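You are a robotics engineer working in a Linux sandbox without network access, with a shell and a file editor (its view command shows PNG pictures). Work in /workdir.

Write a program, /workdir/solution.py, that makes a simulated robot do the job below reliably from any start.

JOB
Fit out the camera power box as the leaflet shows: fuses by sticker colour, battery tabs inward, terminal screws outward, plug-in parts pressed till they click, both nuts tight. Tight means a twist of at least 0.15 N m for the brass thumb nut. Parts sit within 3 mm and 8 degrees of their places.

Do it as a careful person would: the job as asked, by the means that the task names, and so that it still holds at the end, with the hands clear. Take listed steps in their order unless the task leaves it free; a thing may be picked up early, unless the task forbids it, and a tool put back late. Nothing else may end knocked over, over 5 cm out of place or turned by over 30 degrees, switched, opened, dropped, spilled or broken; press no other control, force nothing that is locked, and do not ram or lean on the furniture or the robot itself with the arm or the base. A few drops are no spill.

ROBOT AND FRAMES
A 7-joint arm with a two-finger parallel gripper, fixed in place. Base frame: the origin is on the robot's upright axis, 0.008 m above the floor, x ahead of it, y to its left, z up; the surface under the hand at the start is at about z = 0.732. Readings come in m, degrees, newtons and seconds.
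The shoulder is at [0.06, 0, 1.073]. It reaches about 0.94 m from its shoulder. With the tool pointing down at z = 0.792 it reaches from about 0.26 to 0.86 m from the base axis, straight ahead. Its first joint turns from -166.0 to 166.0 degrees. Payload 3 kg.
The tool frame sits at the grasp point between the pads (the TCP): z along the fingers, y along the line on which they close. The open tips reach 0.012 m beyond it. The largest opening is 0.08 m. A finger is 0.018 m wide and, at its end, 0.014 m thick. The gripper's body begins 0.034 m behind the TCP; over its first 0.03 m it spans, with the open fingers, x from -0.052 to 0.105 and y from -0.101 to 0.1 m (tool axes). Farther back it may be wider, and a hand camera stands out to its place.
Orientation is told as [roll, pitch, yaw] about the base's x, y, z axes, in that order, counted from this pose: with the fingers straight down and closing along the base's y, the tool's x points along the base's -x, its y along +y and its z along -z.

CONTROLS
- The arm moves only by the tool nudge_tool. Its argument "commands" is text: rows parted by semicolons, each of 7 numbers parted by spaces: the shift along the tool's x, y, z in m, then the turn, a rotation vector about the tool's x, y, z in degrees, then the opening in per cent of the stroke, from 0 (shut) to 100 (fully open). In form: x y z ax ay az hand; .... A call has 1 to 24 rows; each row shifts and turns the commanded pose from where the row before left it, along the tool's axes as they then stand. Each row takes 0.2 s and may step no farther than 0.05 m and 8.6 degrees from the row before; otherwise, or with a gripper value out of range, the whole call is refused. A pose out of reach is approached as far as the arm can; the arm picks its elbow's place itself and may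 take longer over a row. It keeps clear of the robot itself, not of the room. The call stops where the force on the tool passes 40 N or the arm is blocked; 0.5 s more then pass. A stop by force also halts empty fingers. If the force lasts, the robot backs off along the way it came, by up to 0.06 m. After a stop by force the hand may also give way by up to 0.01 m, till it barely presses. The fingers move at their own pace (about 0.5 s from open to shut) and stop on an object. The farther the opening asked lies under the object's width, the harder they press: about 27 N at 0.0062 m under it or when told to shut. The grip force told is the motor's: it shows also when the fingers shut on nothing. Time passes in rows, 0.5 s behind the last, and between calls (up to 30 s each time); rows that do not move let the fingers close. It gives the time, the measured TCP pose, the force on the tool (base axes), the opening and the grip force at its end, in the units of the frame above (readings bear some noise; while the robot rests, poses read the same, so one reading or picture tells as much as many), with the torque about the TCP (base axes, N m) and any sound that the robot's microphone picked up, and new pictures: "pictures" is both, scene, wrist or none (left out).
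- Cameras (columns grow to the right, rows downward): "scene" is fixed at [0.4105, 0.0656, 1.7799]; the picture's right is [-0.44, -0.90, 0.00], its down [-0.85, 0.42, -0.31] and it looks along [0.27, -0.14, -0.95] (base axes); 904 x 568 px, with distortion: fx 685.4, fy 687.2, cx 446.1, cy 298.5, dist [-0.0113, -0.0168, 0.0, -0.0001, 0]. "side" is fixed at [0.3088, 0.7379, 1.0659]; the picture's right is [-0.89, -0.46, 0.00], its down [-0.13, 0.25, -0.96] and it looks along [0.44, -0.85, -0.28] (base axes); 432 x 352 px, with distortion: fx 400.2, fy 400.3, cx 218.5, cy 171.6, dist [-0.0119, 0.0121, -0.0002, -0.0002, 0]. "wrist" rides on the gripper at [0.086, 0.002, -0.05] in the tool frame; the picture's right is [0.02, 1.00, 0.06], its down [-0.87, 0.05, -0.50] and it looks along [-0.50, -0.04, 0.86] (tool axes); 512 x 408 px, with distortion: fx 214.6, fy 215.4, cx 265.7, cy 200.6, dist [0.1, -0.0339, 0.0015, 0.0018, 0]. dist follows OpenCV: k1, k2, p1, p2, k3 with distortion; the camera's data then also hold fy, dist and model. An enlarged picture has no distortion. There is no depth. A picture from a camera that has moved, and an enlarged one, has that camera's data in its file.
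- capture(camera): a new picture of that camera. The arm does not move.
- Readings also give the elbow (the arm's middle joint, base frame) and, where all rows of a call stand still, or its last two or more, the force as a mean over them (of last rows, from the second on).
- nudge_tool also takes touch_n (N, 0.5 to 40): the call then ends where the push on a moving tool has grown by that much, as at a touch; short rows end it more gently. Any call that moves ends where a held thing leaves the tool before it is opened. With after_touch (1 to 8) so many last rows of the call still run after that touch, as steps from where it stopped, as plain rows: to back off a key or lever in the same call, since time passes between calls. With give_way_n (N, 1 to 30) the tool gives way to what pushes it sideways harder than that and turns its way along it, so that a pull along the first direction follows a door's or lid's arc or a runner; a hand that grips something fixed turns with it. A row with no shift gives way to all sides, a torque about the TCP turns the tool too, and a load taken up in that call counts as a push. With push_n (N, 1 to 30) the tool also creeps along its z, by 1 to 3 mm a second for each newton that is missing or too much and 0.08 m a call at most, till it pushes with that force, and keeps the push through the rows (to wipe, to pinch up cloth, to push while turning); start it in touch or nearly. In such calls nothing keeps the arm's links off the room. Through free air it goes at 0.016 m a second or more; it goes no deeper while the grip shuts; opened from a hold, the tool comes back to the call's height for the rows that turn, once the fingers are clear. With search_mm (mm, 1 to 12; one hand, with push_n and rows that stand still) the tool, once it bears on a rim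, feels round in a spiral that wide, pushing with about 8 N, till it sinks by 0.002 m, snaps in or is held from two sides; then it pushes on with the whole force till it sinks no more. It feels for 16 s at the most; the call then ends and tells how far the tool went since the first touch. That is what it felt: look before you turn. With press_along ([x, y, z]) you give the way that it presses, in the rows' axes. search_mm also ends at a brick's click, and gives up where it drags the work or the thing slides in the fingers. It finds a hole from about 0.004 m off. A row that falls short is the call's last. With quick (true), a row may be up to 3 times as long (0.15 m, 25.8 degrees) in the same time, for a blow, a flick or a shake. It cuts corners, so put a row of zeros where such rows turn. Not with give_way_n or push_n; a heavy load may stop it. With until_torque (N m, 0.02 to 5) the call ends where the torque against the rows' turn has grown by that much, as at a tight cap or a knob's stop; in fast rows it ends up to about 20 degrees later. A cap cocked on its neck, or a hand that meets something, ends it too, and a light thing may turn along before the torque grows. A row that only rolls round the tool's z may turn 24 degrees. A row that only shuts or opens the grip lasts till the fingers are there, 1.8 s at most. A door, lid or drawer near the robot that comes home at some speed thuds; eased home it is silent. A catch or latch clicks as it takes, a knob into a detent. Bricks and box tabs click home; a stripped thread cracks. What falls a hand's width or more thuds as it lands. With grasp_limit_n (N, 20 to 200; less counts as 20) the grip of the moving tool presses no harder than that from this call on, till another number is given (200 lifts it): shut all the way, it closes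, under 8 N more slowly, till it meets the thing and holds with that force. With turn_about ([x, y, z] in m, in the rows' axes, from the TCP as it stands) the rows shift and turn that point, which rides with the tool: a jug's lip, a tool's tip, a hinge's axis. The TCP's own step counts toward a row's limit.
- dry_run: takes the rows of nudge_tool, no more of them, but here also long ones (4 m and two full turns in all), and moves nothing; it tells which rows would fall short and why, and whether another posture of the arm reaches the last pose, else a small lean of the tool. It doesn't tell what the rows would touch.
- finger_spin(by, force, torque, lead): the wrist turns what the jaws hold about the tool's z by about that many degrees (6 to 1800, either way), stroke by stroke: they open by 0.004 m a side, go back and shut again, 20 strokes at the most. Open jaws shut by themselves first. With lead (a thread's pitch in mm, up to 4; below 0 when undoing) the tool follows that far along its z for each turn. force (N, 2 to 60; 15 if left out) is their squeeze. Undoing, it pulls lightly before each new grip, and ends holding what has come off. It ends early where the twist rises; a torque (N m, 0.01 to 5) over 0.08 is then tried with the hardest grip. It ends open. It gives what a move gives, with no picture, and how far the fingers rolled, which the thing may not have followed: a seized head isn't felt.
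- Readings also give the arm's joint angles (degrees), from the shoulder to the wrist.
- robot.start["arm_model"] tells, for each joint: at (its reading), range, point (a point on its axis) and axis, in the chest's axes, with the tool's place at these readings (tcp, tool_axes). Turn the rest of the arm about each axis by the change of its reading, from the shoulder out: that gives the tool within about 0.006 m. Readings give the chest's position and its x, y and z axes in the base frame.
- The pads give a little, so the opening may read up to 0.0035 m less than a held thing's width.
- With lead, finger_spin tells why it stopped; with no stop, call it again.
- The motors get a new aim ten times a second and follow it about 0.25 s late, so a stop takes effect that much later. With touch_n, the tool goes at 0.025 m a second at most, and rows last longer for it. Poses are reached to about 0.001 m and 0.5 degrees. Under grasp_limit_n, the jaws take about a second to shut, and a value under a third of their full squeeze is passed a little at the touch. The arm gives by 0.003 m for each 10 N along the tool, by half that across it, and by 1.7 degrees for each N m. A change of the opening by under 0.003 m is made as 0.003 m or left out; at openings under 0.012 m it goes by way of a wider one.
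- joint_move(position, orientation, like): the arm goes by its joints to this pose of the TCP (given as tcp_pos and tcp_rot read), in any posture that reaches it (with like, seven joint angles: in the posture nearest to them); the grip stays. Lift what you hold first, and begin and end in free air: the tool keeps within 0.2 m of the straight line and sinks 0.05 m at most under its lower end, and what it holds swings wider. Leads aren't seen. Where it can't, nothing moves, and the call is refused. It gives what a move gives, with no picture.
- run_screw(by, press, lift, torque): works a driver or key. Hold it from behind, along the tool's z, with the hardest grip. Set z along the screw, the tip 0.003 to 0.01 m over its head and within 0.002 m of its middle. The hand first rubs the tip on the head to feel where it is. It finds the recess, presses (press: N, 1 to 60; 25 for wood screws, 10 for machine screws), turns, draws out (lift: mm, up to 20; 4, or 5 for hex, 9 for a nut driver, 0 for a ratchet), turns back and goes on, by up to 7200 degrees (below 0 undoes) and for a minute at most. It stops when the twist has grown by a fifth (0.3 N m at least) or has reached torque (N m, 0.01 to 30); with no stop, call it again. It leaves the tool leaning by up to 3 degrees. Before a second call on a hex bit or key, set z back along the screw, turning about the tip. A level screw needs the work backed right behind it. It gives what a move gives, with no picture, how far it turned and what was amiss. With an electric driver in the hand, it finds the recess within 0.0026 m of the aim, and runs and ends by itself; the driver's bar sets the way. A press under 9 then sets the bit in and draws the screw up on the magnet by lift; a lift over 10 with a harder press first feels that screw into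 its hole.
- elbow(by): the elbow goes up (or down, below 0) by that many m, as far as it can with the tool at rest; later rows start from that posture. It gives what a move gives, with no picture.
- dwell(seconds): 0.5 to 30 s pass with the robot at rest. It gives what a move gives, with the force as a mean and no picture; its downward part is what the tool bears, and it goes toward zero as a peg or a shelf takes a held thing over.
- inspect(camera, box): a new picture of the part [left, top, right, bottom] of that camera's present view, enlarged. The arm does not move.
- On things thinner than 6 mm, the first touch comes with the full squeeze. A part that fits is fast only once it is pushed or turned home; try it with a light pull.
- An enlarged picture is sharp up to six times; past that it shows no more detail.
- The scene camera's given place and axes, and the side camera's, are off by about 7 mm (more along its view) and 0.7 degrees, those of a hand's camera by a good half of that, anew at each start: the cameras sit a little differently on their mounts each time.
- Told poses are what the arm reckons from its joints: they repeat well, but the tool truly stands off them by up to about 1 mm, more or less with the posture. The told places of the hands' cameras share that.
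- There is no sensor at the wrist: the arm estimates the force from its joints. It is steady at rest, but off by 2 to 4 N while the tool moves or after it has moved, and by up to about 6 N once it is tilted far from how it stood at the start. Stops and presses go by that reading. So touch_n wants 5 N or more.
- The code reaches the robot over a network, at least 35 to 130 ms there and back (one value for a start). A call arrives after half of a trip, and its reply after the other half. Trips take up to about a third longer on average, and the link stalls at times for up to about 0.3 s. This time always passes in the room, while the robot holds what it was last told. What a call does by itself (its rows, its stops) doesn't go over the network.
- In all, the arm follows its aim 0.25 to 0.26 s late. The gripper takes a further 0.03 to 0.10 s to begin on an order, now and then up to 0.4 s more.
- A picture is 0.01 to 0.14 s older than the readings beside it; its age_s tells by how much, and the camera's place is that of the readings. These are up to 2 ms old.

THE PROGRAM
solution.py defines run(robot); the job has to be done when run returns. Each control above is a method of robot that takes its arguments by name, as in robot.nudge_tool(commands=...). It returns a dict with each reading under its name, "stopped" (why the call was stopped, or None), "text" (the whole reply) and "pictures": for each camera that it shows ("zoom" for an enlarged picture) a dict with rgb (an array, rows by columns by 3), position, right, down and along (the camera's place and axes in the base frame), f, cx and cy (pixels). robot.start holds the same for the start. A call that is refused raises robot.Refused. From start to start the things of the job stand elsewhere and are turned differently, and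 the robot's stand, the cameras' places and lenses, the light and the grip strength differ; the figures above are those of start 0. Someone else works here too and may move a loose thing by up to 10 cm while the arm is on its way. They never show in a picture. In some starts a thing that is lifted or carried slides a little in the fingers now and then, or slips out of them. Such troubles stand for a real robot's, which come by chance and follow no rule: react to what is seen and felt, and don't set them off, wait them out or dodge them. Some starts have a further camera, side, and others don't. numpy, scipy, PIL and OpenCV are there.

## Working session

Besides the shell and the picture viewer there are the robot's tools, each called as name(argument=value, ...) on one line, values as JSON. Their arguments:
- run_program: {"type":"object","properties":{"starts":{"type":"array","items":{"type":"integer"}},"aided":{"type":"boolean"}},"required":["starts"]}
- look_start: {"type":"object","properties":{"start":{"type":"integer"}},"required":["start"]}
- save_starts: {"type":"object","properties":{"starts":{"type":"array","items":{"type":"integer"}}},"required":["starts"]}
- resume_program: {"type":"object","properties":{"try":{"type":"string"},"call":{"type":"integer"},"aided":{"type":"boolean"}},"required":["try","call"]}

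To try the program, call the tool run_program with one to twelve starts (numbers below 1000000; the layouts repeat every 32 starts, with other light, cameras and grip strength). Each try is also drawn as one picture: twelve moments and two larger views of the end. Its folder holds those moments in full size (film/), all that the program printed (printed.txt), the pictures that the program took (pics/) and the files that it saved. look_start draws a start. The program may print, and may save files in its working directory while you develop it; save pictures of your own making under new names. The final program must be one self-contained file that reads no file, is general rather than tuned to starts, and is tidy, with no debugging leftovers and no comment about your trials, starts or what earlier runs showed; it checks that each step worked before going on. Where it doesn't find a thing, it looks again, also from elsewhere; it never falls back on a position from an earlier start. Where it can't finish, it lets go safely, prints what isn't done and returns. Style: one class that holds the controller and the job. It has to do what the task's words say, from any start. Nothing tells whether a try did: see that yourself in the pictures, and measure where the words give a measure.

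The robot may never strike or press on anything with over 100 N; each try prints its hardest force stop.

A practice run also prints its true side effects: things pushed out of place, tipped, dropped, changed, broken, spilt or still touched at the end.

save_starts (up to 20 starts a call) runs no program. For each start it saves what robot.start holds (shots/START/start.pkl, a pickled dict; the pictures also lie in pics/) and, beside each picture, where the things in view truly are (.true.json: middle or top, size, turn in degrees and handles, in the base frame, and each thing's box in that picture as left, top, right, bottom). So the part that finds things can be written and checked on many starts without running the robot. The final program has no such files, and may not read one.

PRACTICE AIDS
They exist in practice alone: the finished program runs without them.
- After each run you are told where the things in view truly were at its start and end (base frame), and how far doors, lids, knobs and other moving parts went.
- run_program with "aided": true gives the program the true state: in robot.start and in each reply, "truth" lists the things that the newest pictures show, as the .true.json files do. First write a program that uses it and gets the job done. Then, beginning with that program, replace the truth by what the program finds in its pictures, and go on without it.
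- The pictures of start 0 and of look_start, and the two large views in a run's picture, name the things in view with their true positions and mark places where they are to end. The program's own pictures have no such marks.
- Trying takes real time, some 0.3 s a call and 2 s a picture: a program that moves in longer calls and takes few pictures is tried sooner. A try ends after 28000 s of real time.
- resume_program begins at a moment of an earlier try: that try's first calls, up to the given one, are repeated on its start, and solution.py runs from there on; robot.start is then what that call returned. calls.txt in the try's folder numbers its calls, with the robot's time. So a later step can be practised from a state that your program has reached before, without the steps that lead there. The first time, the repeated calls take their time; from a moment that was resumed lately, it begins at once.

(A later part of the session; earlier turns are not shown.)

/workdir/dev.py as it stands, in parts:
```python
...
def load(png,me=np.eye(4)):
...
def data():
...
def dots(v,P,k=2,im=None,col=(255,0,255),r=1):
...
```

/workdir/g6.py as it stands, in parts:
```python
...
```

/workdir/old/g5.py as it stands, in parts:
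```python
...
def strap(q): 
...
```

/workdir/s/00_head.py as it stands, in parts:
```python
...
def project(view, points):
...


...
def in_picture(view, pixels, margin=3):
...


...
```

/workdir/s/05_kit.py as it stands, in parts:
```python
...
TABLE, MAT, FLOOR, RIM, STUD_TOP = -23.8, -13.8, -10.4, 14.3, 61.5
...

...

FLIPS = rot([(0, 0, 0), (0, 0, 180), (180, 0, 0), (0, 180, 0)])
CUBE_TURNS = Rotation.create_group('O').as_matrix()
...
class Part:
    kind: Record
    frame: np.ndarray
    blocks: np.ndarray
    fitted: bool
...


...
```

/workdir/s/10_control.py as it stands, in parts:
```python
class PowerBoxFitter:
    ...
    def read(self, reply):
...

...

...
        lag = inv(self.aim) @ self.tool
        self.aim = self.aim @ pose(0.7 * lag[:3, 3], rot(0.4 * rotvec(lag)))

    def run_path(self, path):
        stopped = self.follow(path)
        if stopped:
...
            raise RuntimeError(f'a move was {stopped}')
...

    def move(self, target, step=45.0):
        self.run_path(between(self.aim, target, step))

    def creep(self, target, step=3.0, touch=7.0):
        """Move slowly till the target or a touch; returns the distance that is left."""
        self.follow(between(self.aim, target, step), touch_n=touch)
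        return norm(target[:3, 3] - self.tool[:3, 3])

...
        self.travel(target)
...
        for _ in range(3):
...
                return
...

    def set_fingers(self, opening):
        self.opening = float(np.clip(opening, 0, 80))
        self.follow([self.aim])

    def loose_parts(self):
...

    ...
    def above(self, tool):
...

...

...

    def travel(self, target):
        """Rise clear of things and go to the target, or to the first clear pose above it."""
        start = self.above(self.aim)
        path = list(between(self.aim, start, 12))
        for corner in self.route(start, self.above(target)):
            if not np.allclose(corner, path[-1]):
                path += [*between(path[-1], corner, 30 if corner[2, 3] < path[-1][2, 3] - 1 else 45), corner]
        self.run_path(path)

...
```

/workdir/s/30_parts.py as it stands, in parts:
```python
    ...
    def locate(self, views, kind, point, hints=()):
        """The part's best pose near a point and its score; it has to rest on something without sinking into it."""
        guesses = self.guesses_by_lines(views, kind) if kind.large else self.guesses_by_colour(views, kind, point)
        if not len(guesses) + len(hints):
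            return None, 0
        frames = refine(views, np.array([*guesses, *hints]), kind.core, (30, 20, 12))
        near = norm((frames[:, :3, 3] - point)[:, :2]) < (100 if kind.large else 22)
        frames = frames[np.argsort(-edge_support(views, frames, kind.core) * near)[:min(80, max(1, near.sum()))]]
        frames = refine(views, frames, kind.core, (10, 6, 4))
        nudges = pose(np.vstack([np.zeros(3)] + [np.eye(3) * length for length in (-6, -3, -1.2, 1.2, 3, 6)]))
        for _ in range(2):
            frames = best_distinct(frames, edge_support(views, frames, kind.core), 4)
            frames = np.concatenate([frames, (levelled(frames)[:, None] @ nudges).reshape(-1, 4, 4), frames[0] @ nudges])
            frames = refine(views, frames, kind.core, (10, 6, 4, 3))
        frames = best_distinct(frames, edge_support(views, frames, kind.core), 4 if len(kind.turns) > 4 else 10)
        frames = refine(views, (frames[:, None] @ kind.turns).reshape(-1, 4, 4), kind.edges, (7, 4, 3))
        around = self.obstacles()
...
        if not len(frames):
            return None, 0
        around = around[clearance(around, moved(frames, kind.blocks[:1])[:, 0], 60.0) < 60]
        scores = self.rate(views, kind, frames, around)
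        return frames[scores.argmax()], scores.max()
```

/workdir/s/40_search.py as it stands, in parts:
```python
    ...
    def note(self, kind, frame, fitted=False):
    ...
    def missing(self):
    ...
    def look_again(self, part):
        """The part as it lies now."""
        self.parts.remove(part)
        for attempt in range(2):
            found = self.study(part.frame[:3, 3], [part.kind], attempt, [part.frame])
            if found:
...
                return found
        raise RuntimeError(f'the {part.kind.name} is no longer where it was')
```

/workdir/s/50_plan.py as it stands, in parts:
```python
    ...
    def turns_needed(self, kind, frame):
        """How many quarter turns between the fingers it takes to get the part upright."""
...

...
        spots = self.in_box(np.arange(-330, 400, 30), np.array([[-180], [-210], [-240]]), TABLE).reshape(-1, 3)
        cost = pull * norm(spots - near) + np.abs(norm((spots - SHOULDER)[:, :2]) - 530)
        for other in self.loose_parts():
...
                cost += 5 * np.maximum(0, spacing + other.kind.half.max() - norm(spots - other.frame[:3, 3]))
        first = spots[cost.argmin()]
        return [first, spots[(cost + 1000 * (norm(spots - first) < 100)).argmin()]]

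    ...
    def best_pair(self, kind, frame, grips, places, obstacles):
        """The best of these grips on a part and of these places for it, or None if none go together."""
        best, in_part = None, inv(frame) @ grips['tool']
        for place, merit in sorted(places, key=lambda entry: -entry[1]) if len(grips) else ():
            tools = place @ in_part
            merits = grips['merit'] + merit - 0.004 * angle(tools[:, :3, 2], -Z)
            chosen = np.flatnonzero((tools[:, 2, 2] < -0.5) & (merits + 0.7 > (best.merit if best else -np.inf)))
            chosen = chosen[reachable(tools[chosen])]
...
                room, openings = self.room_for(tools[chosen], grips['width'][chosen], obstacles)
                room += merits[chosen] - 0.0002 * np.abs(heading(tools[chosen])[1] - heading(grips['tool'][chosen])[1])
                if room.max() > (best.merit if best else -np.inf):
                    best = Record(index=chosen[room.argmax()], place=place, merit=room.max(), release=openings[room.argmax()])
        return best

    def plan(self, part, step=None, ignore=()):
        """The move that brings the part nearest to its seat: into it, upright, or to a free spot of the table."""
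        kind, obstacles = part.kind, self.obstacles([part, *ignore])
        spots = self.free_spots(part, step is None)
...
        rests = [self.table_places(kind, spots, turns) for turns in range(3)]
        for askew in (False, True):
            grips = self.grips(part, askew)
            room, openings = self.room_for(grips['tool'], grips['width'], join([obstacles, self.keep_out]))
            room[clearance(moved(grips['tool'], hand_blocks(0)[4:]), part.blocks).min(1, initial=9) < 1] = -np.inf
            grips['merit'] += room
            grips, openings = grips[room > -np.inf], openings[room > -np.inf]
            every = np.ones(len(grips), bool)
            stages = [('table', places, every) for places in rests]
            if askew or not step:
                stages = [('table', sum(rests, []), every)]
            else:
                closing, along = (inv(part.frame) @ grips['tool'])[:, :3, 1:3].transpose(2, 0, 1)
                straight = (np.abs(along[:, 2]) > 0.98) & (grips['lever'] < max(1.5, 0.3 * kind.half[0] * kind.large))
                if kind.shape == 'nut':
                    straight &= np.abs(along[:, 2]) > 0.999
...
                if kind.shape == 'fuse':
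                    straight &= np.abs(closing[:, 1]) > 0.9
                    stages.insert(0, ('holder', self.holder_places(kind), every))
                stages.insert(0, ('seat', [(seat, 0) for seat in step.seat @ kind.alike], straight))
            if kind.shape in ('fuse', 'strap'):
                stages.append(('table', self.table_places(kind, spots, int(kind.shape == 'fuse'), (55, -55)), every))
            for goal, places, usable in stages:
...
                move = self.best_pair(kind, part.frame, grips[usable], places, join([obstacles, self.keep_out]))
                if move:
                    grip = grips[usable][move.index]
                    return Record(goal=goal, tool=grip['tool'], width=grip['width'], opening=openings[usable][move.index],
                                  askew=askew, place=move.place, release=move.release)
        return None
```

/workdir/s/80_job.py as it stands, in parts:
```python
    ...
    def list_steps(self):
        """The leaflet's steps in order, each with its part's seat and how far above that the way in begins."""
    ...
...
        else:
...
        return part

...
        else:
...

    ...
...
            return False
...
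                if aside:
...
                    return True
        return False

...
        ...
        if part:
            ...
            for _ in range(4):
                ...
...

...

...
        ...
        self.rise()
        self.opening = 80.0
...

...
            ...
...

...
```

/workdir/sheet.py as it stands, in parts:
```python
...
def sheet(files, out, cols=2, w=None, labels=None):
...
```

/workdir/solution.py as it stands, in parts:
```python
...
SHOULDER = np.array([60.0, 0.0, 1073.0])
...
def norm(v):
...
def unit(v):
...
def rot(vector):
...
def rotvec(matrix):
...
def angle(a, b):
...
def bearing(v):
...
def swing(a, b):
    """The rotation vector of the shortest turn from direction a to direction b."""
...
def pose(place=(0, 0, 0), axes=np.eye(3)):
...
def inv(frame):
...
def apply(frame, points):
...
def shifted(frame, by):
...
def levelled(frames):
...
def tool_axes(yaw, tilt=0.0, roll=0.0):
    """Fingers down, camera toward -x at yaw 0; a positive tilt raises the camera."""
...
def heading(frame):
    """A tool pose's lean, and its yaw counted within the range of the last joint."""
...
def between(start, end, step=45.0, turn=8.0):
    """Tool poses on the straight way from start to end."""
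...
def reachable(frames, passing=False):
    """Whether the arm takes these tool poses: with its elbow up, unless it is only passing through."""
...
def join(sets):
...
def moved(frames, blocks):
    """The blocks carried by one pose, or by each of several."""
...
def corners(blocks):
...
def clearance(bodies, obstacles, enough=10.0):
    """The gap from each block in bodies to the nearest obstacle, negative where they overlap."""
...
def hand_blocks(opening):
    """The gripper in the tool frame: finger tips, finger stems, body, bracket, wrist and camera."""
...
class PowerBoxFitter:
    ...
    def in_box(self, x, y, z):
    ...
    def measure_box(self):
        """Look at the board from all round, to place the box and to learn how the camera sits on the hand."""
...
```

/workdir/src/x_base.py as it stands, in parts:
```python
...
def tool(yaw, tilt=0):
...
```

```bash
cd /workdir && python - <<'E'
p='s/30_parts.py'; t=open(p).read()
t=t.replace('''        gaps = clearance(moved(frames, kind.blocks), around).min(1)
        frames = frames[(gaps < 1.8) & (gaps > (-16 if kind.shape in ('nut', 'strap') else -1.8))]
''','''        bodies, is_stud = moved(frames, kind.blocks), around[:, :2, 4].max(1) < 4
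        sunk = -clearance(bodies, around[~is_stud]).min(1)
        frames = frames[(clearance(bodies, around).min(1) < 1.8) & (sunk < (5 if kind.shape == 'nut' else 2))]
''')
open(p,'w').write(t)

p='s/10_control.py'; t=open(p).read()
a=t.index("    def run_path"); b=t.index("    def set_fingers")
t=t[:a]+'''    def note_lag(self):
        """Count from where the arm really is, so that the next move makes up for its lag."""
        lag = inv(self.aim) @ self.tool
        self.aim = self.aim @ pose(0.7 * lag[:3, 3], rot(0.4 * rotvec(lag)))

    def run_path(self, path):
        stopped = self.follow(path)
        if stopped:
            self.mishaps.append(path[-1])
            raise RuntimeError(f'a move was {stopped}')
        self.note_lag()

    def move(self, target, step=45.0):
        self.run_path(between(self.aim, target, step))

    def creep(self, target, step=3.0, touch=7.0):
        """Move slowly till the target or a touch; returns the distance that is left."""
        self.follow(between(self.aim, target, step), touch_n=touch)
        return norm(target[:3, 3] - self.tool[:3, 3])

    def line_up(self, target, tolerance=0.3):
        """Come down through free air to a pose and stand right on it."""
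        self.travel(target)
        if self.creep(target, 4.5) > 3:
            self.mishaps.append(target)
            raise RuntimeError('the hand met something on its way down')
        for _ in range(3):
            self.note_lag()
            if norm((self.tool - target)[:2, 3]) < tolerance and norm(rotvec(inv(target) @ self.tool)) < 1.5 * tolerance:
                return
            self.follow([target])

'''+t[b:]
t=t.replace('''    def travel(self, target):
        """Rise clear of things and go to the target, or to the first clear pose above it."""
        start''','''    def rise(self):
        clear = self.above(self.aim)
        if clear[2, 3] > self.aim[2, 3] + 1:
            self.move(clear, 12)

    def travel(self, target):
        """Rise clear of things and go to the target, or to the first clear pose above it."""
        start''')
t=t.replace("        self.opening = 80.0\n        ahead","        ahead")
open(p,'w').write(t)

p='s/50_plan.py'; t=open(p).read()
t=t.replace('''                if kind.shape == 'fuse':
                    straight &= np.abs(closing[:, 1]) > 0.9
''','''                if kind.shape == 'terminal':
                    straight &= np.abs(closing[:, 0]) > 0.9
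                if kind.shape == 'fuse':
                    straight &= np.abs(closing[:, 1]) > 0.9
''')
t=t.replace('''    def free_spots(self, near, but):
        """Two places on the bare table in front of the mat, away from other parts."""
''','''    def free_spots(self, part, parking):
        """Two places on the bare table in front of the mat, with room to work on the part or only to park it."""
        near, pull, spacing = (self.in_box(300, -180, TABLE), 1, 50) if parking else (part.frame[:3, 3], 0.1, 140)
''').replace("cost = 0.1 * norm(spots - near)","cost = pull * norm(spots - near)").replace("if other is not but:","if other is not part:").replace("140 + other","spacing + other")
t=t.replace("self.free_spots(part.frame[:3, 3], part)","self.free_spots(part, step is None)")
t=t.replace('''            others = join(part.blocks for part in self.loose_parts() if part.frame is not frame)
            if len(chosen) and clearance(moved(place, kind.blocks), others).min() > 0.5:''','''            if len(chosen):''')
t=t.replace('''                move = self.best_pair(''','''                places = [entry for entry in places if clearance(moved(entry[0], kind.blocks), in_the_way).min() > 0.5]
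                move = self.best_pair(''')
t=t.replace('''        rests = [''','''        in_the_way = join(other.blocks for other in self.loose_parts() if other not in (part, *ignore))
        rests = [''')
open(p,'w').write(t)
p='s/05_kit.py'; t=open(p).read()
t=t.replace("    fitted: bool\n","    fitted: bool\n    set_out: int = 0\n")
open(p,'w').write(t)
p='s/40_search.py'; t=open(p).read()
t=t.replace('''            if found:
                return found
''','''            if found:
                found.set_out = part.set_out
                return found
''')
open(p,'w').write(t)
E
cat > s/60_handle.py <<'E'
    # -------------------------------------------------------------------------- handling

    def lose_hold(self):
        name, self.held = self.held.kind.name, None
        raise RuntimeError(f'the {name} slipped out of the fingers')

    def pick(self, part, move):
        closing = move.tool[:3, 1]
        upward = unit(Z - closing * closing[2])
        depth = corners(part.blocks)[:, 2].max() - corners(moved(move.tool, hand_blocks(move.opening)[:2]))[:, 2].min()
        self.rise()
        self.opening = move.opening
        self.line_up(shifted(move.tool, upward * (depth + 3)), 0.08 * (move.opening - move.width))
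        if self.creep(move.tool) > 1.5:
            self.mishaps.append(move.tool)
            raise RuntimeError(f'the fingers did not get round the {part.kind.name}')
        in_hand, planned = inv(self.tool) @ part.frame, inv(move.tool) @ part.frame
        self.set_fingers(0)
        if self.gap < 2 or not move.askew and abs(self.gap + 1 - move.width) > 2.5:
            self.mishaps.append(move.tool)
            raise RuntimeError(f'the fingers did not take the {part.kind.name}')
        in_hand[1, 3] = planned[1, 3]
        in_hand[:3, :3] = rot(swing(in_hand[:3, :3] @ planned[1, :3], Y)) @ in_hand[:3, :3]
        self.parts.remove(part)
        self.held = Record(kind=part.kind, frame=in_hand)
        self.move(shifted(self.aim, 6 * Z), 3)

    def check_hold(self):
        """Measure how the part sits between the pads."""
        kind, expected = self.held.kind, self.tool @ self.held.frame
        self.photograph(expected[:3, 3], 25 + 3 * kind.half.max())

    def let_go(self, opening):
        """Open the fingers where they are and draw them up; returns the part as it should now lie."""
        part, self.held = self.note(self.held.kind, self.tool @ self.held.frame), None
        self.set_fingers(max(opening, self.gap + 3.2))
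        self.rise()
        return part

    def set_down(self, place):
        target = place @ inv(self.held.frame)
        self.travel(target)
        self.check_hold()
        self.creep(shifted(place @ inv(self.held.frame), -0.7 * Z))

    def feel_in(self, place, entry, touch):
        """Lower the part into an opening, trying round about till it goes in; returns whether it did."""
        target = place @ inv(self.held.frame)
        for x, y in TRIALS:
            trial = shifted(target, levelled(place)[:3, :3] @ (x, y, 0))
            if (x, y) == (0, 0):
                self.line_up(shifted(trial, Z * (entry + 3)))
            else:
                self.run_path([shifted(self.aim, 2 * Z), shifted(trial, Z * (entry + 2))])
            self.creep(shifted(trial, -0.8 * Z), 1.5, touch)
            if self.tool[2, 3] - target[2, 3] < 1.8:
                return True
        return False

    def press(self, force, travel):
        """Push straight down, giving way to the sides, till a click; returns whether there was one."""
        self.sounds, rest, lowest = '', self.force, self.tool[2, 3] - travel
        self.creep(shifted(self.aim, -travel * Z), 2, 6)
        for _ in range(20):
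            push = self.force - rest
            if 'snap' in self.sounds or push[2] > force or self.tool[2, 3] < lowest:
                break
            sideways = 0.08 * (push - push.clip(-1.5, 1.5)) * (1, 1, 0)
            if self.follow(between(self.aim, shifted(self.aim, sideways - Z * np.clip((force - push[2]) / 5, 1, 2.5)), 1.3)):
                break
        self.follow(between(self.aim, shifted(self.tool, -0.5 * Z), 4))
        return 'snap' in self.sounds

    def plug_in(self, step, place):
        """Push the part into its socket; returns whether it went in, and whether it clicked."""
        for x, y in TRIALS[:5]:
            target = shifted(place @ inv(self.held.frame), place[:3, :3] @ (x, y, 0))
            self.line_up(shifted(target, Z * (step.entry + 3)))
            clicked = self.press(26, step.entry + 5)
            if clicked or self.tool[2, 3] - target[2, 3] < step.entry - 3:
                return True, clicked
            self.rise()
            self.check_hold()
        return False, False

    def press_home(self, step):
        """Press on the top of a part that stands in its socket with the shut fingers."""
        top = apply(step.seat, Z * (step.kind.half[2] + step.entry + 15))
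        tools = np.array([pose(top, tool_axes(bearing(self.box[:3, 1]) + yaw)) for yaw in (0, 90, -90)])
        self.rise()
        self.opening = 1.0
        self.line_up(tools[reachable(tools).argmax()], 0.5)
        clicked = self.press(32, step.entry + 5)
        self.rise()
        return clicked

    def spin(self, turn):
        """Turn the nut between the fingers; returns whether it has become tight."""
        reply = self.read(self.robot.finger_spin(by=turn, force=15, torque=NUT_TORQUE, lead=1.0))
        self.aim, self.opening = self.tool.copy(), self.gap
        return 'torque asked' in reply['text']

    def start_nut(self, step, place):
        """Set the nut on its stud and run it down, but not so far that it tips the strap."""
        if not self.feel_in(shifted(place, 6 * Z), step.entry - 6, 6):
            return False
        self.held = None
        self.spin(1700)
        return True

    def tighten(self, step):
        self.rise()
        self.opening = 32.0
        self.line_up(pose(step.seat[:3, 3] + 8 * Z, tool_axes(bearing(step.seat[:3, 3] - SHOULDER) + 45)))
        tight = any(self.spin(800) for _ in range(3))
        self.rise()
        if not tight:
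            raise RuntimeError('a nut did not become tight')

E
cat >> s/80_job.py <<'E'
    def in_seat(self, part, step, up=2.0):
        errors = inv(step.seat) @ part.frame @ part.kind.alike
        turned = angle(errors[0, :3, 2], Z) if part.kind.shape == 'nut' else norm(rotvec(errors)).min()
        return norm(errors[0, :2, 3]) < 2.2 and -2.2 < errors[0, 2, 3] < up and turned < 6.5

    def install(self, step, move):
        """Bring the held part into its seat and check it there."""
        self.travel(move.place @ inv(self.held.frame))
        self.check_hold()
        clicked = False
        if step.clicks:
            entered, clicked = self.plug_in(step, move.place)
        elif step.kind.shape == 'nut':
            entered = self.start_nut(step, move.place)
        else:
            entered = self.feel_in(move.place, step.entry, 9)
        if not entered:
            raise RuntimeError(f'the {step.kind.name} did not go in')
        part = self.let_go(move.release) if self.held else self.note(step.kind, step.seat)
        if step.clicks and not clicked:
            clicked = self.press_home(step)
        part = self.look_again(part)
        step.done = part.fitted = self.in_seat(part, step, 4 if step.kind.shape == 'nut' else 2.2)
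        return part

    def carry_out(self, part, move, step=None):
        """Make a planned move; returns the part as it is seen afterwards."""
        self.pick(part, move)
        if move.goal == 'seat':
            return self.install(step, move)
        if move.goal == 'holder':
            self.travel(move.place @ inv(self.held.frame))
            self.check_hold()
            if not self.feel_in(move.place, 6, 6):
                raise RuntimeError('the fuse did not go into the holder')
        else:
            self.set_down(move.place)
        placed = self.let_go(move.release)
        placed.set_out = part.set_out + 1 if step else 0
        return self.look_again(placed)

    def helps(self, part, move):
        return move is not None and (move.goal != 'table' or not part.set_out or
                                     self.turns_needed(part.kind, move.place) < self.turns_needed(part.kind, part.frame))

    def make_way(self, part, step, depth=2):
        """Park one of the loose parts that hinder this one; returns whether that was possible."""
        others = [other for other in self.loose_parts() if other is not part]
        move = self.plan(part, step, others)
        if move is None or step and not self.helps(part, move):
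            return False
        tools = np.array([move.tool, move.place @ inv(part.frame) @ move.tool])
        bodies = join([*moved(tools, hand_blocks(move.opening)), moved(move.place, part.kind.blocks)])
        for other in others:
            if clearance(bodies, other.blocks).min() < 3:
                other = self.look_again(other)
                aside = self.plan(other)
                if aside:
                    self.carry_out(other, aside)
                if aside or depth and self.make_way(other, None, depth - 1):
                    return True
        return False

    def advance(self, steps):
        """Take the part that is nearest to being fitted, and move it on for as long as that helps."""
        waiting = {step.kind.name: step for step in reversed(steps) if not step.done}
        parts = sorted((part for part in self.loose_parts() if part.kind.name in waiting),
                       key=lambda part: (self.turns_needed(part.kind, part.frame), -part.set_out))
        part = next((part for part in parts if self.helps(part, self.plan(part, waiting[part.kind.name]))), None)
        if part:
            part, step = self.look_again(part), waiting[part.kind.name]
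            for _ in range(4):
                move = None if step.done else self.plan(part, step)
                if not self.helps(part, move):
                    break
                part = self.carry_out(part, move, step)
        elif not any(self.make_way(part, waiting[part.kind.name]) for part in parts):
            for part in parts:
                part.set_out = 0
            raise RuntimeError(f'no way was found to take the {" or the ".join(waiting)}')

    def put_aside(self):
        """Lay what the hand still holds on the table."""
        part = Part(self.held.kind, self.tool @ self.held.frame, join([]), False)
        spot = self.free_spots(part, False)[0]
        lean = heading(self.tool)[0]
        axes = rot(-lean) @ self.tool[:3, :3]
        bodies = moved(pose(axes=axes), join([hand_blocks(self.gap), moved(self.held.frame, part.kind.blocks)]))
        target = pose(spot - Z * corners(bodies)[:, 2].min(), axes)
        self.travel(target)
        self.creep(shifted(target, -Z))
        self.let_go(self.gap + 16)

    def recover(self):
        """Get the hand empty and clear, and bring the picture of the parts up to date."""
        place = self.tool[:3, 3]
        if self.held:
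            self.put_aside()
        if self.opening < self.gap - 1:
            self.set_fingers(self.gap + 4)
        self.rise()
        self.opening = 80.0
        self.search(place, thorough=True)

    def persist(self, action, finished, tries):
        """Repeat an action till it is finished, recovering after each failure; returns whether it was."""
        troubled = False
        for _ in range(tries):
            try:
                if troubled:
                    self.recover()
                troubled = False
                action()
            except (RuntimeError, self.robot.Refused) as trouble:
                print(f'Trying again: {trouble}')
                troubled = True
            if finished():
                return True
        return False

    def run(self):
        self.measure_box()
        groups = self.list_steps()
        self.steps = sum(groups, [])
        self.search(self.in_box(400, 100, 0))
        for steps in groups:
            self.persist(lambda: self.advance(steps), lambda: all(step.done for step in steps), 6 + 4 * len(steps))
            if steps[0].kind.shape == 'nut':
                for step in (steps[1], steps[0], steps[1]):
                    self.tighten(step)
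E
cat > s/x_debug.py <<'E'


import pickle, time, re, traceback
np.set_printoptions(precision=1, suppress=True, linewidth=200)
_log=open('log.txt','w')
NAME={'terminal':'terminal block','battery':'stand-by battery','strap':'battery strap','supply':'supply module'}
class Spy:
    def __init__(s,r): s.r=r; s.start=r.start; s.Refused=r.Refused; s.truth=[]; s.n=0; s.t=0
    def __getattr__(s,n):
        def f(**k):
            d=getattr(s.r,n)(**k); s.n+=1; s.t=d.get('time_s',s.t)
            if n=='inspect': s.truth=d.get('truth') or []
            for l in d['text'].split('\n'):
                if n!='inspect' and l.split(':')[0] not in ('mean force','time_s','tcp_pos','tcp_rot','force','torque','finger_gap','gripper_force','joint angles','elbow','chest position','chest axes','stops so far') and 'joints allow' not in l and 'as much as was asked' not in l and n!='elbow': log('    >>',l[:170])
            if n=='finger_spin': log('    spin',d['torque'],d['force'])
            return d
        return f
SPY=None
def log(*a): print('%d'%SPY.n,*a,file=_log,flush=True)
_print=print
def print(*a): log('!!',*a); _print(*a)
class Debug(PowerBoxFitter):
    def b(j,p): return (apply(inv(j.box),p)/j.scale).round()
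    def err(j,kind,frame):
        T=[t for t in SPY.truth if t['name']==NAME.get(kind.name,kind.name)]
        c=apply(frame,(kind.hull.max(0)+kind.hull.min(0))/2)
        if not T: return None
        t=min(T,key=lambda t:norm(np.array(t['centre'])*1000-c)); return np.array(t['centre'])*1000-c,t['yaw'],t['tilt']
    def dump(j,tag,**k):
        vs=[Record(**{a:b for a,b in v.__dict__.items() if a not in('tree','masks','points')}) for v in k.pop('views',[])]
        pickle.dump(dict(views=vs,box=j.box,scale=j.scale,me=j.mount_error,mount=j.mount,lens=j.lens if not vs else None,cast=j.cast,tool=j.tool,aim=j.aim,gap=j.gap,opening=j.opening,truth=SPY.truth,done=[s.done for s in j.steps],stickers=[s.name for s in j.stickers],parts=[(p.kind.name,p.frame,p.fitted,p.set_out) for p in j.parts],**k),open('%04d_%s.pkl'%(SPY.n,tag),'wb'))
    def locate(j,views,kind,point,hints=()):
        r=super().locate(views,kind,point,hints); j.sc.append('%s %.2f'%(kind.name,r[1])); j.views=views; j.best=max(j.best,r[1]); return r
    def study(j,point,kinds,attempt=0,hints=()):
        j.sc=[]; j.views=[]; j.best=0; p=super().study(point,kinds,attempt,hints)
        if p: j.parts.remove(p)
        if j.best<0.62: j.dump('study',views=j.views,point=point,kinds=[k.name for k in kinds],hints=hints)
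        if p: j.parts.append(p)
        x=''
        if p:
            x='up %s'%p.frame[2,:3].round(2).tolist()
            if len(hints): x+=' moved %s %.0f'%((p.frame-hints[0])[:3,3]@j.box[:3,:3],norm(rotvec(inv(hints[0])@p.frame@p.kind.alike)).min())
            e=j.err(p.kind,p.frame)
            if e and norm(e[0])>2: x+=' TRUTH-OFF %s'%e[0]
        log('  study',j.b(point),*j.sc,x); return p
    def search(j,near,thorough=False):
        log('search'); super().search(near,thorough); log('search end, missing',[k.name for k in j.missing()])
    def advance(j,steps):
        j.dump('state'); super().advance(steps)
    def carry_out(j,part,m,step=None):
        f=lambda T:'t%.0f/r%.0f'%(np.degrees(np.arctan2(T[2,0],-T[2,2])),np.degrees(np.arcsin(T[2,1])))
        g=inv(part.frame)@m.tool
        log('MOVE',part.kind.name,j.b(part.frame[:3,3]),'%s%s%s %s>%s c%s o%.0f,%.0f'%(m.goal,'*' if m.askew else '','' if step else ' PARK',f(m.tool),f(m.place@g),'xyz'[np.abs(g[:3,1]).argmax()],m.opening-m.width,m.release-m.width),j.b(m.place[:3,3]),'t=%.0f'%SPY.t)
        return super().carry_out(part,m,step)
    def check_hold(j):
        j.pics=[]; h=j.held.frame.copy(); k=j.held.kind
        try: return super().check_hold()
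        finally:
            e=j.err(k,j.tool@h); j.dump('hold',views=j.pics,kind=k.name,held=h)
            log('  hold gap %.1f'%j.gap,'true',e and (e[0]@j.tool[:3,:3],e[2]),'seen',j.held and ((j.held.frame-h)[:3,3],rotvec(j.held.frame@inv(h))[1].round(1)),getattr(j,'note_',''))
    def photograph(j,*a):
        v=super().photograph(*a); j.pics=getattr(j,'pics',[])[-3:]+[v]; return v
    def feel_in(j,place,entry,touch):
        n=SPY.n; T=place@inv(j.held.frame); r=super().feel_in(place,entry,touch); log('  feel_in',r,'calls',SPY.n-n,(j.tool-T)[:3,3]@j.box[:3,:3],j.force); return r
    def follow(j,*a,**k):
        r=super().follow(*a,**k)
        if getattr(j,'tr',None) is not None: j.tr.append((j.tool[2,3],j.force))
        return r
    def press(j,force,travel):
        j.tr=[]; z=j.tool[2,3]-travel+2; f=j.force
        try: r=super().press(force,travel); return r
        finally: log('  press',' '.join('%.1f:%.0f/%.0f'%(a-z,(b-f)[2],norm((b-f)[:2])) for a,b in j.tr)); j.tr=None
    def install(j,step,move):
        p=super().install(step,move); e=inv(step.seat)@p.frame@p.kind.alike
        log('  DONE' if step.done else '  NOT SEATED',p.kind.name,e[0,:3,3],norm(rotvec(e)).min().round(1)); return p
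def run(robot):
    global SPY
    SPY=Spy(robot); j=Debug(SPY); t0=time.time(); c0=time.process_time()
    try: j.run()
    except Exception: log('!! CRASH',traceback.format_exc())
    j.dump('end'); log('END done',sum(s.done for s in j.steps),'scale %.3f'%j.scale,'sim %.0f real %.0f cpu %.0f'%(SPY.t,time.time()-t0,time.process_time()-c0))
E
python - <<'E'
p='/workdir/s/05_kit.py'; t=open(p).read()
t=t.replace('''FLIPS = ''','''# Where to try a part that does not go in at once, along its own x and y.
TRIALS = ((0, 0), (0, 1.2), (0, -1.2), (1.2, 0), (-1.2, 0), (1, 1), (-1, -1), (1, -1), (-1, 1), (0, 2.4), (0, -2.4))
NUT_TORQUE = 0.25

FLIPS = ''')
open(p,'w').write(t)
E
cat > mk <<'E'
#!/bin/bash
cd /workdir
if [ "$1" = final ]; then cat s/[0-9]*.py > solution.py; else cat s/[0-8]*.py s/x_debug.py $@ > solution.py; fi
python -c "import ast;ast.parse(open('solution.py').read())" && wc -l solution.py
E
chmod +x mk; ./mk; python g6.py | awk '/NONE|\*|==/' | cut -c1-200 | head -50
```

```text
1519 solution.py
== start 0
purple fuse  2.3s table* t-4/r21>t28/r-0 cz o4,8 n1 | table t0/r0>t0/r0 cz o8,8 n1 | table t0/r0>t0/r0 cz o8,8 n1 | table t0/r0>t0/r0 cz o8,8 n1 | table t0/r0>t0/r0 cz o8,8 n1
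== start 1Traceback (most recent call last):
  File "/workdir/g6.py", line 14, in <module>
    m=j.plan(p,s); out.append(describe(j,p,m)); j.parts.remove(p)
  File "/workdir/lib.py", line 1143, in plan
    room, openings = self.room_for(grips['tool'], grips['width'], join([obstacles, self.keep_out]))
                     ~~~~~~~~~~~~~^^^^^^^^^^^^^^^^^^^^^^^^^^^^^^^^^^^^^^^^^^^^^^^^^^^^^^^^^^^^^^^^^
  File "/workdir/lib.py", line 1071, in room_for
    hands[:, :, 1, 3] += np.sign(hands[0, :, 1, 3]) * (widths[:, None] / 2 + 1.7)
                                 ~~~~~^^^^^^^^^^^^
IndexError: index 0 is out of bounds for axis 0 with size 0
```

```bash
cd /workdir && sed -i 's/np.sign(hands\[0, :, 1, 3\])/np.sign(hands[:, :, 1, 3])/' s/50_plan.py && python g6.py 2>&1 | awk '/NONE|\*|==|Error|line/' | cut -c1-130 | head -60; ./mk
```

```text
== start 0
purple fuse  2.4s table* t-4/r21>t28/r-0 cz o4,8 n1 | table t0/r0>t0/r0 cz o8,8 n1 | table t0/r0>t0/r0 cz o8,8 n1 | table t0/r0>t0
== start 1
supply       0.1s NONE
strap        0.2s table* t-3/r10>t-0/r-8 cy o8,4 n0 | seat t0/r0>t0/r0 cy o8,8 n0
purple fuse  2.8s table* t-1/r-1>t-0/r-0 cx o8,8 n1 | table t0/r0>t0/r0 cz o8,8 n1 | table t0/r0>t0/r0 cz o8,8 n1 | table t0/r0>t0
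== start 11
supply       0.2s table* t-28/r-8>t-28/r-8 cy o8,8 n0 | seat t0/r0>t0/r0 cy o8,4 n0
red fuse     2.6s table* t-1/r1>t-0/r0 cx o4,8 n1 | table t0/r0>t0/r0 cx o8,8 n1 | table t0/r0>t0/r0 cx o8,8 n1 | table t0/r0>t0/r
== start 12
== start 13
supply       0.3s table* t-0/r8>t0/r8 cy o8,8 n0 | seat t0/r0>t0/r0 cy o8,4 n0
orange fuse  0.7s NONE
== start 3
battery      0.1s table* t14/r-9>t14/r-8 cy o8,8 n0 | seat t0/r0>t0/r0 cy o8,8 n0
red fuse     1.0s table* t-2/r0>t-0/r0 cx o8,8 n1 | holder t45/r0>t-37/r0 cx o8,8 n0 h4 | seat t0/r-8>t0/r-0 cy o8,8 n0
purple fuse  1.2s table* t1/r-2>t0/r-0 cz o8,8 n1 | holder t45/r0>t-37/r0 cx o8,8 n0 h4 | seat t0/r-8>t0/r-0 cy o8,8 n0
== start 4
orange fuse  1.9s table* t9/r-5>t14/r0 cx o4,8 n1 | holder t50/r0>t-32/r0 cx o8,8 n0 h3 | seat t0/r8>t-0/r0 cy o8,8 n0
purple fuse  1.7s table* t14/r-1>t14/r0 cz o9,9 n1 | holder t50/r0>t-32/r0 cx o8,8 n0 h3 | seat t0/r8>t-0/r0 cy o8,8 n0
== start 5
battery      0.2s table* t14/r-8>t14/r-8 cy o8,8 n0 | seat t0/r0>t0/r0 cy o8,8 n0
== start 6
red fuse     2.4s table* t-2/r-1>t0/r0 cx o4,8 n1 | table t0/r0>t0/r0 cx o8,8 n1 | table t0/r0>t0/r0 cx o8,8 n1 | table t0/r0>t0/r
== start 7
purple fuse  2.6s table* t8/r-1>t0/r0 cx o8,8 n1 | table t0/r0>t0/r0 cx o8,8 n1 | table t0/r0>t0/r0 cx o8,8 n1 | table t0/r0>t0/r0
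== start 8
red fuse     1.7s table* t13/r-3>t14/r0 cx o4,9 n1 | holder t50/r0>t-32/r-0 cx o8,8 n0 h3 | seat t0/r-8>t0/r-0 cy o8,8 n0
== start 9
1519 solution.py
```

run_program(starts=[0,2], aided=true)

```text
start 0: the program crashed; ended at 26 s after 20 calls; force stops 0; side effects: none; picture: runs/016_start0/film.png
truly, at the start (base frame, m): stand-by battery middle [0.741, -0.416, 0.766], turned 170.0 degrees; battery strap middle [0.628, -0.403, 0.753], turned 87.0 degrees; orange fuse middle [0.733, 0.228, 0.744], turned -131.0 degrees; terminal block middle [0.54, 0.314, 0.739], turned 101.0 degrees; purple fuse middle [0.777, 0.293, 0.741], turned 87.0 degrees; terminal block middle [0.508, 0.103, 0.739], turned 22.0 degrees; red fuse middle [0.668, 0.18, 0.744], turned 140.0 degrees; terminal block middle [0.65, 0.279, 0.749], turned 37.0 degrees; red fuse middle [0.685, 0.082, 0.752], turned -94.0 degrees; terminal block middle [0.575, 0.277, 0.749], turned -84.0 degrees; orange fuse middle [0.737, 0.263, 0.744], turned 152.0 degrees; terminal block middle [0.648, 0.097, 0.749], turned 129.0 degrees; purple fuse middle [0.732, 0.185, 0.744], turned 154.0 degrees; terminal block middle [0.59, 0.212, 0.749], turned 50.0 degrees; relay middle [0.685, -0.301, 0.755], turned 40.0 degrees; supply module middle [0.821, 0.095, 0.756], turned 173.0 degrees
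truly, at the end (base frame, m): stand-by battery middle [0.741, -0.416, 0.766], turned 170.0 degrees; battery strap middle [0.628, -0.403, 0.753], turned 87.0 degrees; orange fuse middle [0.733, 0.228, 0.744], turned -131.0 degrees; terminal block middle [0.54, 0.314, 0.739], turned 101.0 degrees; purple fuse middle [0.777, 0.293, 0.741], turned 87.0 degrees; terminal block middle [0.508, 0.103, 0.739], turned 22.0 degrees; red fuse middle [0.668, 0.18, 0.744], turned 140.0 degrees; terminal block middle [0.65, 0.279, 0.749], turned 37.0 degrees; red fuse middle [0.685, 0.082, 0.752], turned -94.0 degrees; terminal block middle [0.575, 0.277, 0.749], turned -84.0 degrees; orange fuse middle [0.737, 0.263, 0.744], turned 152.0 degrees; terminal block middle [0.648, 0.097, 0.749], turned 129.0 degrees; purple fuse middle [0.732, 0.185, 0.744], turned 154.0 degrees; terminal block middle [0.59, 0.212, 0.749], turned 50.0 degrees; relay middle [0.685, -0.301, 0.755], turned 40.0 degrees; supply module middle [0.821, 0.095, 0.756], turned 173.0 degrees
Traceback (most recent call last):
  File "solution.py", line 1517, in run
    try: j.run()
         ~~~~~^^
  File "solution.py", line 1433, in run
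    self.search(self.in_box(400, 100, 0))
    ~~~~~~~~~~~^^^^^^^^^^^^^^^^^^^^^^^^^^
  File "solution.py", line 1485, in search
    log('search'); super().search(near,thorough); log('search end, missing',[k.name for k in j.missing()])
    ~~~^^^^^^^^^^
  File "solution.py", line 1457, in log
    def log(*a): print('%d'%SPY.n,*a,file=_log,flush=True)
                 ~~~~~^^^^^^^^^^^^^^^^^^^^^^^^^^^^^^^^^^^^
TypeError: print() got an unexpected keyword argument 'file'

During handling of the above exception, another exception occurred:

Traceback (most recent call last):
  File "solution.py", line 1518, in run
    except Exception: log('!! CRASH',traceback.format_exc())
                      ~~~^^^^^^^^^^^^^^^^^^^^^^^^^^^^^^^^^^^
  File "solution.py", line 1457, in log
    def log(*a): print('%d'%SPY.n,*a,file=_log,flush=True)
                 ~~~~~^^^^^^^^^^^^^^^^^^^^^^^^^^^^^^^^^^^^
TypeError: print() got an unexpected keyword argument 'file'

start 2: the program crashed; ended at 24 s after 18 calls; force stops 0; side effects: none; picture: runs/016_start2/film.png
truly, at the start (base frame, m): stand-by battery middle [0.848, 0.289, 0.765], turned 18.0 degrees; battery strap middle [0.807, 0.18, 0.751], turned -29.0 degrees; orange fuse middle [0.482, 0.627, 0.742], turned 131.0 degrees; terminal block middle [0.335, 0.678, 0.747], turned 1.0 degrees; purple fuse middle [0.361, 0.751, 0.732], turned -33.0 degrees; terminal block middle [0.301, 0.652, 0.747], turned 97.0 degrees; red fuse middle [0.399, 0.71, 0.742], turned -50.0 degrees; terminal block middle [0.385, 0.503, 0.747], turned 119.0 degrees; red fuse middle [0.491, 0.551, 0.75], turned -46.0 degrees; terminal block middle [0.4, 0.607, 0.747], turned -86.0 degrees; orange fuse middle [0.442, 0.603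, 0.75], turned -46.0 degrees; terminal block middle [0.342, 0.539, 0.747], turned -88.0 degrees; purple fuse middle [0.428, 0.69, 0.742], turned 105.0 degrees; terminal block middle [0.285, 0.673, 0.737], turned 25.0 degrees; relay middle [0.687, 0.216, 0.753], turned -11.0 degrees; supply module middle [0.532, 0.72, 0.754], turned 137.0 degrees
truly, at the end (base frame, m): stand-by battery middle [0.848, 0.289, 0.765], turned 18.0 degrees; battery strap middle [0.807, 0.18, 0.751], turned -29.0 degrees; orange fuse middle [0.482, 0.627, 0.742], turned 131.0 degrees; terminal block middle [0.335, 0.678, 0.747], turned 1.0 degrees; purple fuse middle [0.361, 0.751, 0.732], turned -33.0 degrees; terminal block middle [0.301, 0.652, 0.747], turned 97.0 degrees; red fuse middle [0.399, 0.71, 0.742], turned -50.0 degrees; terminal block middle [0.385, 0.503, 0.747], turned 119.0 degrees; red fuse middle [0.491, 0.551, 0.75], turned -46.0 degrees; terminal block middle [0.4, 0.607, 0.747], turned -86.0 degrees; orange fuse middle [0.442, 0.603, 0.75], turned -46.0 degrees; terminal block middle [0.342, 0.539, 0.747], turned -88.0 degrees; purple fuse middle [0.428, 0.69, 0.742], turned 105.0 degrees; terminal block middle [0.285, 0.673, 0.737], turned 25.0 degrees; relay middle [0.687, 0.216, 0.753], turned -11.0 degrees; supply module middle [0.532, 0.72, 0.754], turned 137.0 degrees
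Traceback (most recent call last):
  File "solution.py", line 1517, in run
    try: j.run()
         ~~~~~^^
  File "solution.py", line 1433, in run
    self.search(self.in_box(400, 100, 0))
    ~~~~~~~~~~~^^^^^^^^^^^^^^^^^^^^^^^^^^
  File "solution.py", line 1485, in search
    log('search'); super().search(near,thorough); log('search end, missing',[k.name for k in j.missing()])
    ~~~^^^^^^^^^^
  File "solution.py", line 1457, in log
    def log(*a): print('%d'%SPY.n,*a,file=_log,flush=True)
                 ~~~~~^^^^^^^^^^^^^^^^^^^^^^^^^^^^^^^^^^^^
TypeError: print() got an unexpected keyword argument 'file'

During handling of the above exception, another exception occurred:

Traceback (most recent call last):
  File "solution.py", line 1518, in run
    except Exception: log('!! CRASH',traceback.format_exc())
                      ~~~^^^^^^^^^^^^^^^^^^^^^^^^^^^^^^^^^^^
  File "solution.py", line 1457, in log
    def log(*a): print('%d'%SPY.n,*a,file=_log,flush=True)
                 ~~~~~^^^^^^^^^^^^^^^^^^^^^^^^^^^^^^^^^^^^
TypeError: print() got an unexpected keyword argument 'file'
```

```bash
cd /workdir && sed -i "s/^def log(\*a): print(/def log(*a): _print(/" s/x_debug.py && ./mk && python -m pyflakes solution.py 2>&1 | head -3
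```

```text
1519 solution.py
python3.13: No module named pyflakes
```

run_program(starts=[0], aided=true)

```text
start 0: the program ran to its end; ended at 113 s after 79 calls; force stops 0; side effects: none; picture: runs/017_start0/film.png
truly, at the start (base frame, m): stand-by battery middle [0.741, -0.416, 0.766], turned 170.0 degrees; battery strap middle [0.628, -0.403, 0.753], turned 87.0 degrees; orange fuse middle [0.733, 0.228, 0.744], turned -131.0 degrees; terminal block middle [0.54, 0.314, 0.739], turned 101.0 degrees; purple fuse middle [0.777, 0.293, 0.741], turned 87.0 degrees; terminal block middle [0.508, 0.103, 0.739], turned 22.0 degrees; red fuse middle [0.668, 0.18, 0.744], turned 140.0 degrees; terminal block middle [0.65, 0.279, 0.749], turned 37.0 degrees; red fuse middle [0.685, 0.082, 0.752], turned -94.0 degrees; terminal block middle [0.575, 0.277, 0.749], turned -84.0 degrees; orange fuse middle [0.737, 0.263, 0.744], turned 152.0 degrees; terminal block middle [0.648, 0.097, 0.749], turned 129.0 degrees; purple fuse middle [0.732, 0.185, 0.744], turned 154.0 degrees; terminal block middle [0.59, 0.212, 0.749], turned 50.0 degrees; relay middle [0.685, -0.301, 0.755], turned 40.0 degrees; supply module middle [0.821, 0.095, 0.756], turned 173.0 degrees
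truly, at the end (base frame, m): stand-by battery middle [0.741, -0.416, 0.766], turned 170.0 degrees; battery strap middle [0.628, -0.403, 0.753], turned 87.0 degrees; orange fuse middle [0.733, 0.228, 0.744], turned -131.0 degrees; terminal block middle [0.54, 0.314, 0.739], turned 101.0 degrees; purple fuse middle [0.777, 0.293, 0.741], turned 87.0 degrees; terminal block middle [0.508, 0.103, 0.739], turned 22.0 degrees; red fuse middle [0.668, 0.18, 0.744], turned 140.0 degrees; terminal block middle [0.65, 0.279, 0.749], turned 37.0 degrees; red fuse middle [0.685, 0.082, 0.752], turned -94.0 degrees; terminal block middle [0.575, 0.277, 0.749], turned -84.0 degrees; orange fuse middle [0.737, 0.263, 0.744], turned 152.0 degrees; terminal block middle [0.648, 0.097, 0.749], turned 129.0 degrees; purple fuse middle [0.732, 0.185, 0.744], turned 154.0 degrees; terminal block middle [0.59, 0.212, 0.749], turned 50.0 degrees; relay middle [0.685, -0.301, 0.755], turned 40.0 degrees; supply module middle [0.821, 0.095, 0.756], turned 173.0 degrees
```

```bash
cd /workdir && wc -l runs/017_start0/log.txt; cut -c1-190 runs/017_start0/log.txt | head -130
```

```text
44 runs/017_start0/log.txt
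20 search
29   study [346.  -5.  -7.] supply 0.00 battery 0.46 strap 0.82 up [-0.01, -0.05, -1.0]
34   study [350. 111.  15.] supply 0.00 battery 0.66 up [0.01, 0.01, 1.0]
34   study [291. 281. -16.] 
39   study [234.  50.  -8.] nut 0.00 relay 0.97 orange fuse 0.00 up [-0.01, -0.01, 1.0]
43   study [ 424. -118.   -8.] nut 0.77 orange fuse 0.00 up [-0.0, 0.0, 1.0]
47   study [301. -85.  -8.] nut 0.76 orange fuse 0.00 up [-0.0, -0.01, 1.0]
57   study [ -68. -140.    4.] supply 0.00 
62   study [-178.  161.    4.] supply 1.04 up [0.01, -0.0, 1.0]
67   study [-176.  -15.   -8.] terminal 0.69 up [-0.0, 1.0, 0.01]
71   study [-163.   25.   -4.] red fuse 0.71 up [0.01, 0.0, 1.0]
77   study [-169. -160.  -16.] terminal 0.74 up [-0.01, 1.0, 0.01]
79 !! CRASH Traceback (most recent call last):
  File "solution.py", line 1517, in run
    try: j.run()
         ~~~~~^^
  File "solution.py", line 1433, in run
    self.search(self.in_box(400, 100, 0))
    ~~~~~~~~~~~^^^^^^^^^^^^^^^^^^^^^^^^^^
  File "solution.py", line 1485, in search
    log('search'); super().search(near,thorough); log('search end, missing',[k.name for k in j.missing()])
                   ~~~~~~~~~~~~~~^^^^^^^^^^^^^^^
  File "solution.py", line 996, in search
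    while self.follow_trace(view, tried, attempt):
          ~~~~~~~~~~~~~~~~~^^^^^^^^^^^^^^^^^^^^^^
  File "solution.py", line 1004, in follow_trace
    if not self.study(point, kinds, attempt):
           ~~~~~~~~~~^^^^^^^^^^^^^^^^^^^^^^^
  File "solution.py", line 1473, in study
    j.sc=[]; j.views=[]; j.best=0; p=super().study(point,kinds,attempt,hints)
                                     ~~~~~~~~~~~~~^^^^^^^^^^^^^^^^^^^^^^^^^^^
  File "solution.py", line 929, in study
    views = self.look_at(point, distance, width, attempt=attempt)
  File "solution.py", line 672, in look_at
    self.travel(tool)
    ~~~~~~~~~~~^^^^^^
  File "solution.py", line 622, in travel
    for corner in self.route(start, self.above(target)):
                  ~~~~~~~~~~^^^^^^^^^^^^^^^^^^^^^^^^^^^
  File "solution.py", line 611, in route
    raise RuntimeError('no clear way was found')
RuntimeError: no clear way was found

79 END done 0 scale 0.966 sim 113 real 90 cpu 14
```

```bash
cd /workdir && python - <<'E'
from dev import *
b10=pose((706.67,-35.57,757.31),rot(Z*-93.31))
ims=[]
for f in (glob.glob('shots/10/pics/*side.png')[0],glob.glob('shots/10/pics/*scene.png')[0],glob.glob('shots/42/pics/*scene.png')[0]):
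    v=load(f); im=None; print(v.rgb.shape,apply(inv(b10),v.eye[:3,3]))
    for (y,z),c in (((210,500),(255,0,0)),((290,400),(0,255,0)),((250,450),(0,0,255))):
        im=dots(v,apply(b10,[(x,y,z) for x in range(-600,600,50)]),1,im,c,2)
    ims.append(im)
sheet(ims,'v/a.png',3,500)
E
```

```text
(352, 432, 3) [-785.24 -369.53 1053.29]
(568, 904, 3) [ -14.49 -323.95  997.89]
(568, 904, 3) [-734.15 -385.3   487.09]
```

View /workdir/v/a.png

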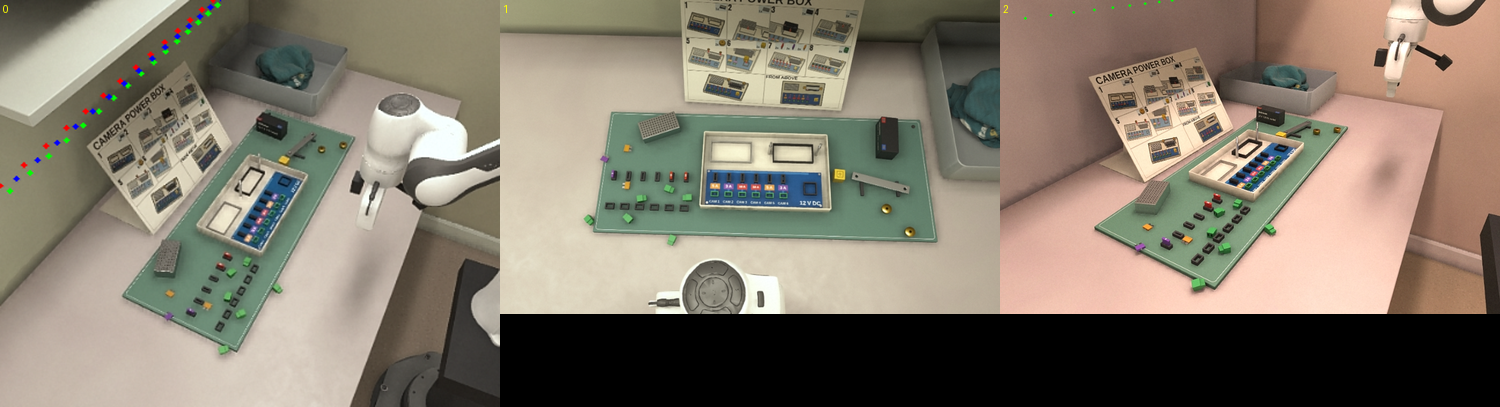

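```bash
cd /workdir && python - <<'E'
from dev import *
B={D['n']:D['box'] for D in data()}
ims=[];L=[]
for n in (0,3,6,7,8,11,12):
  for f in glob.glob('shots/%d/pics/*s[ic]*e.png'%n)+glob.glob('shots/%d/pics/*s[ic]*e.png'%(n+32)):
    v=load(f); im=None; b=B[n]
    if in_picture(v,project(v,apply(b,[(x,170,600) for x in range(-400,400,50)]))).sum()<3: continue
    for (y,z),c in (((170,550),(255,0,0)),((130,600),(0,255,0)),((40,700),(0,0,255))):
        im=dots(v,apply(b,[(x,y,z) for x in range(-600,600,30)]),1,im,c,3)
    ims.append(im); L.append('%d %s'%(n,apply(inv(b),v.eye[:3,3]).round()))
sheet(ims[:8],'v/a.png',4,340,L)
E
```

```text
(no output)
```

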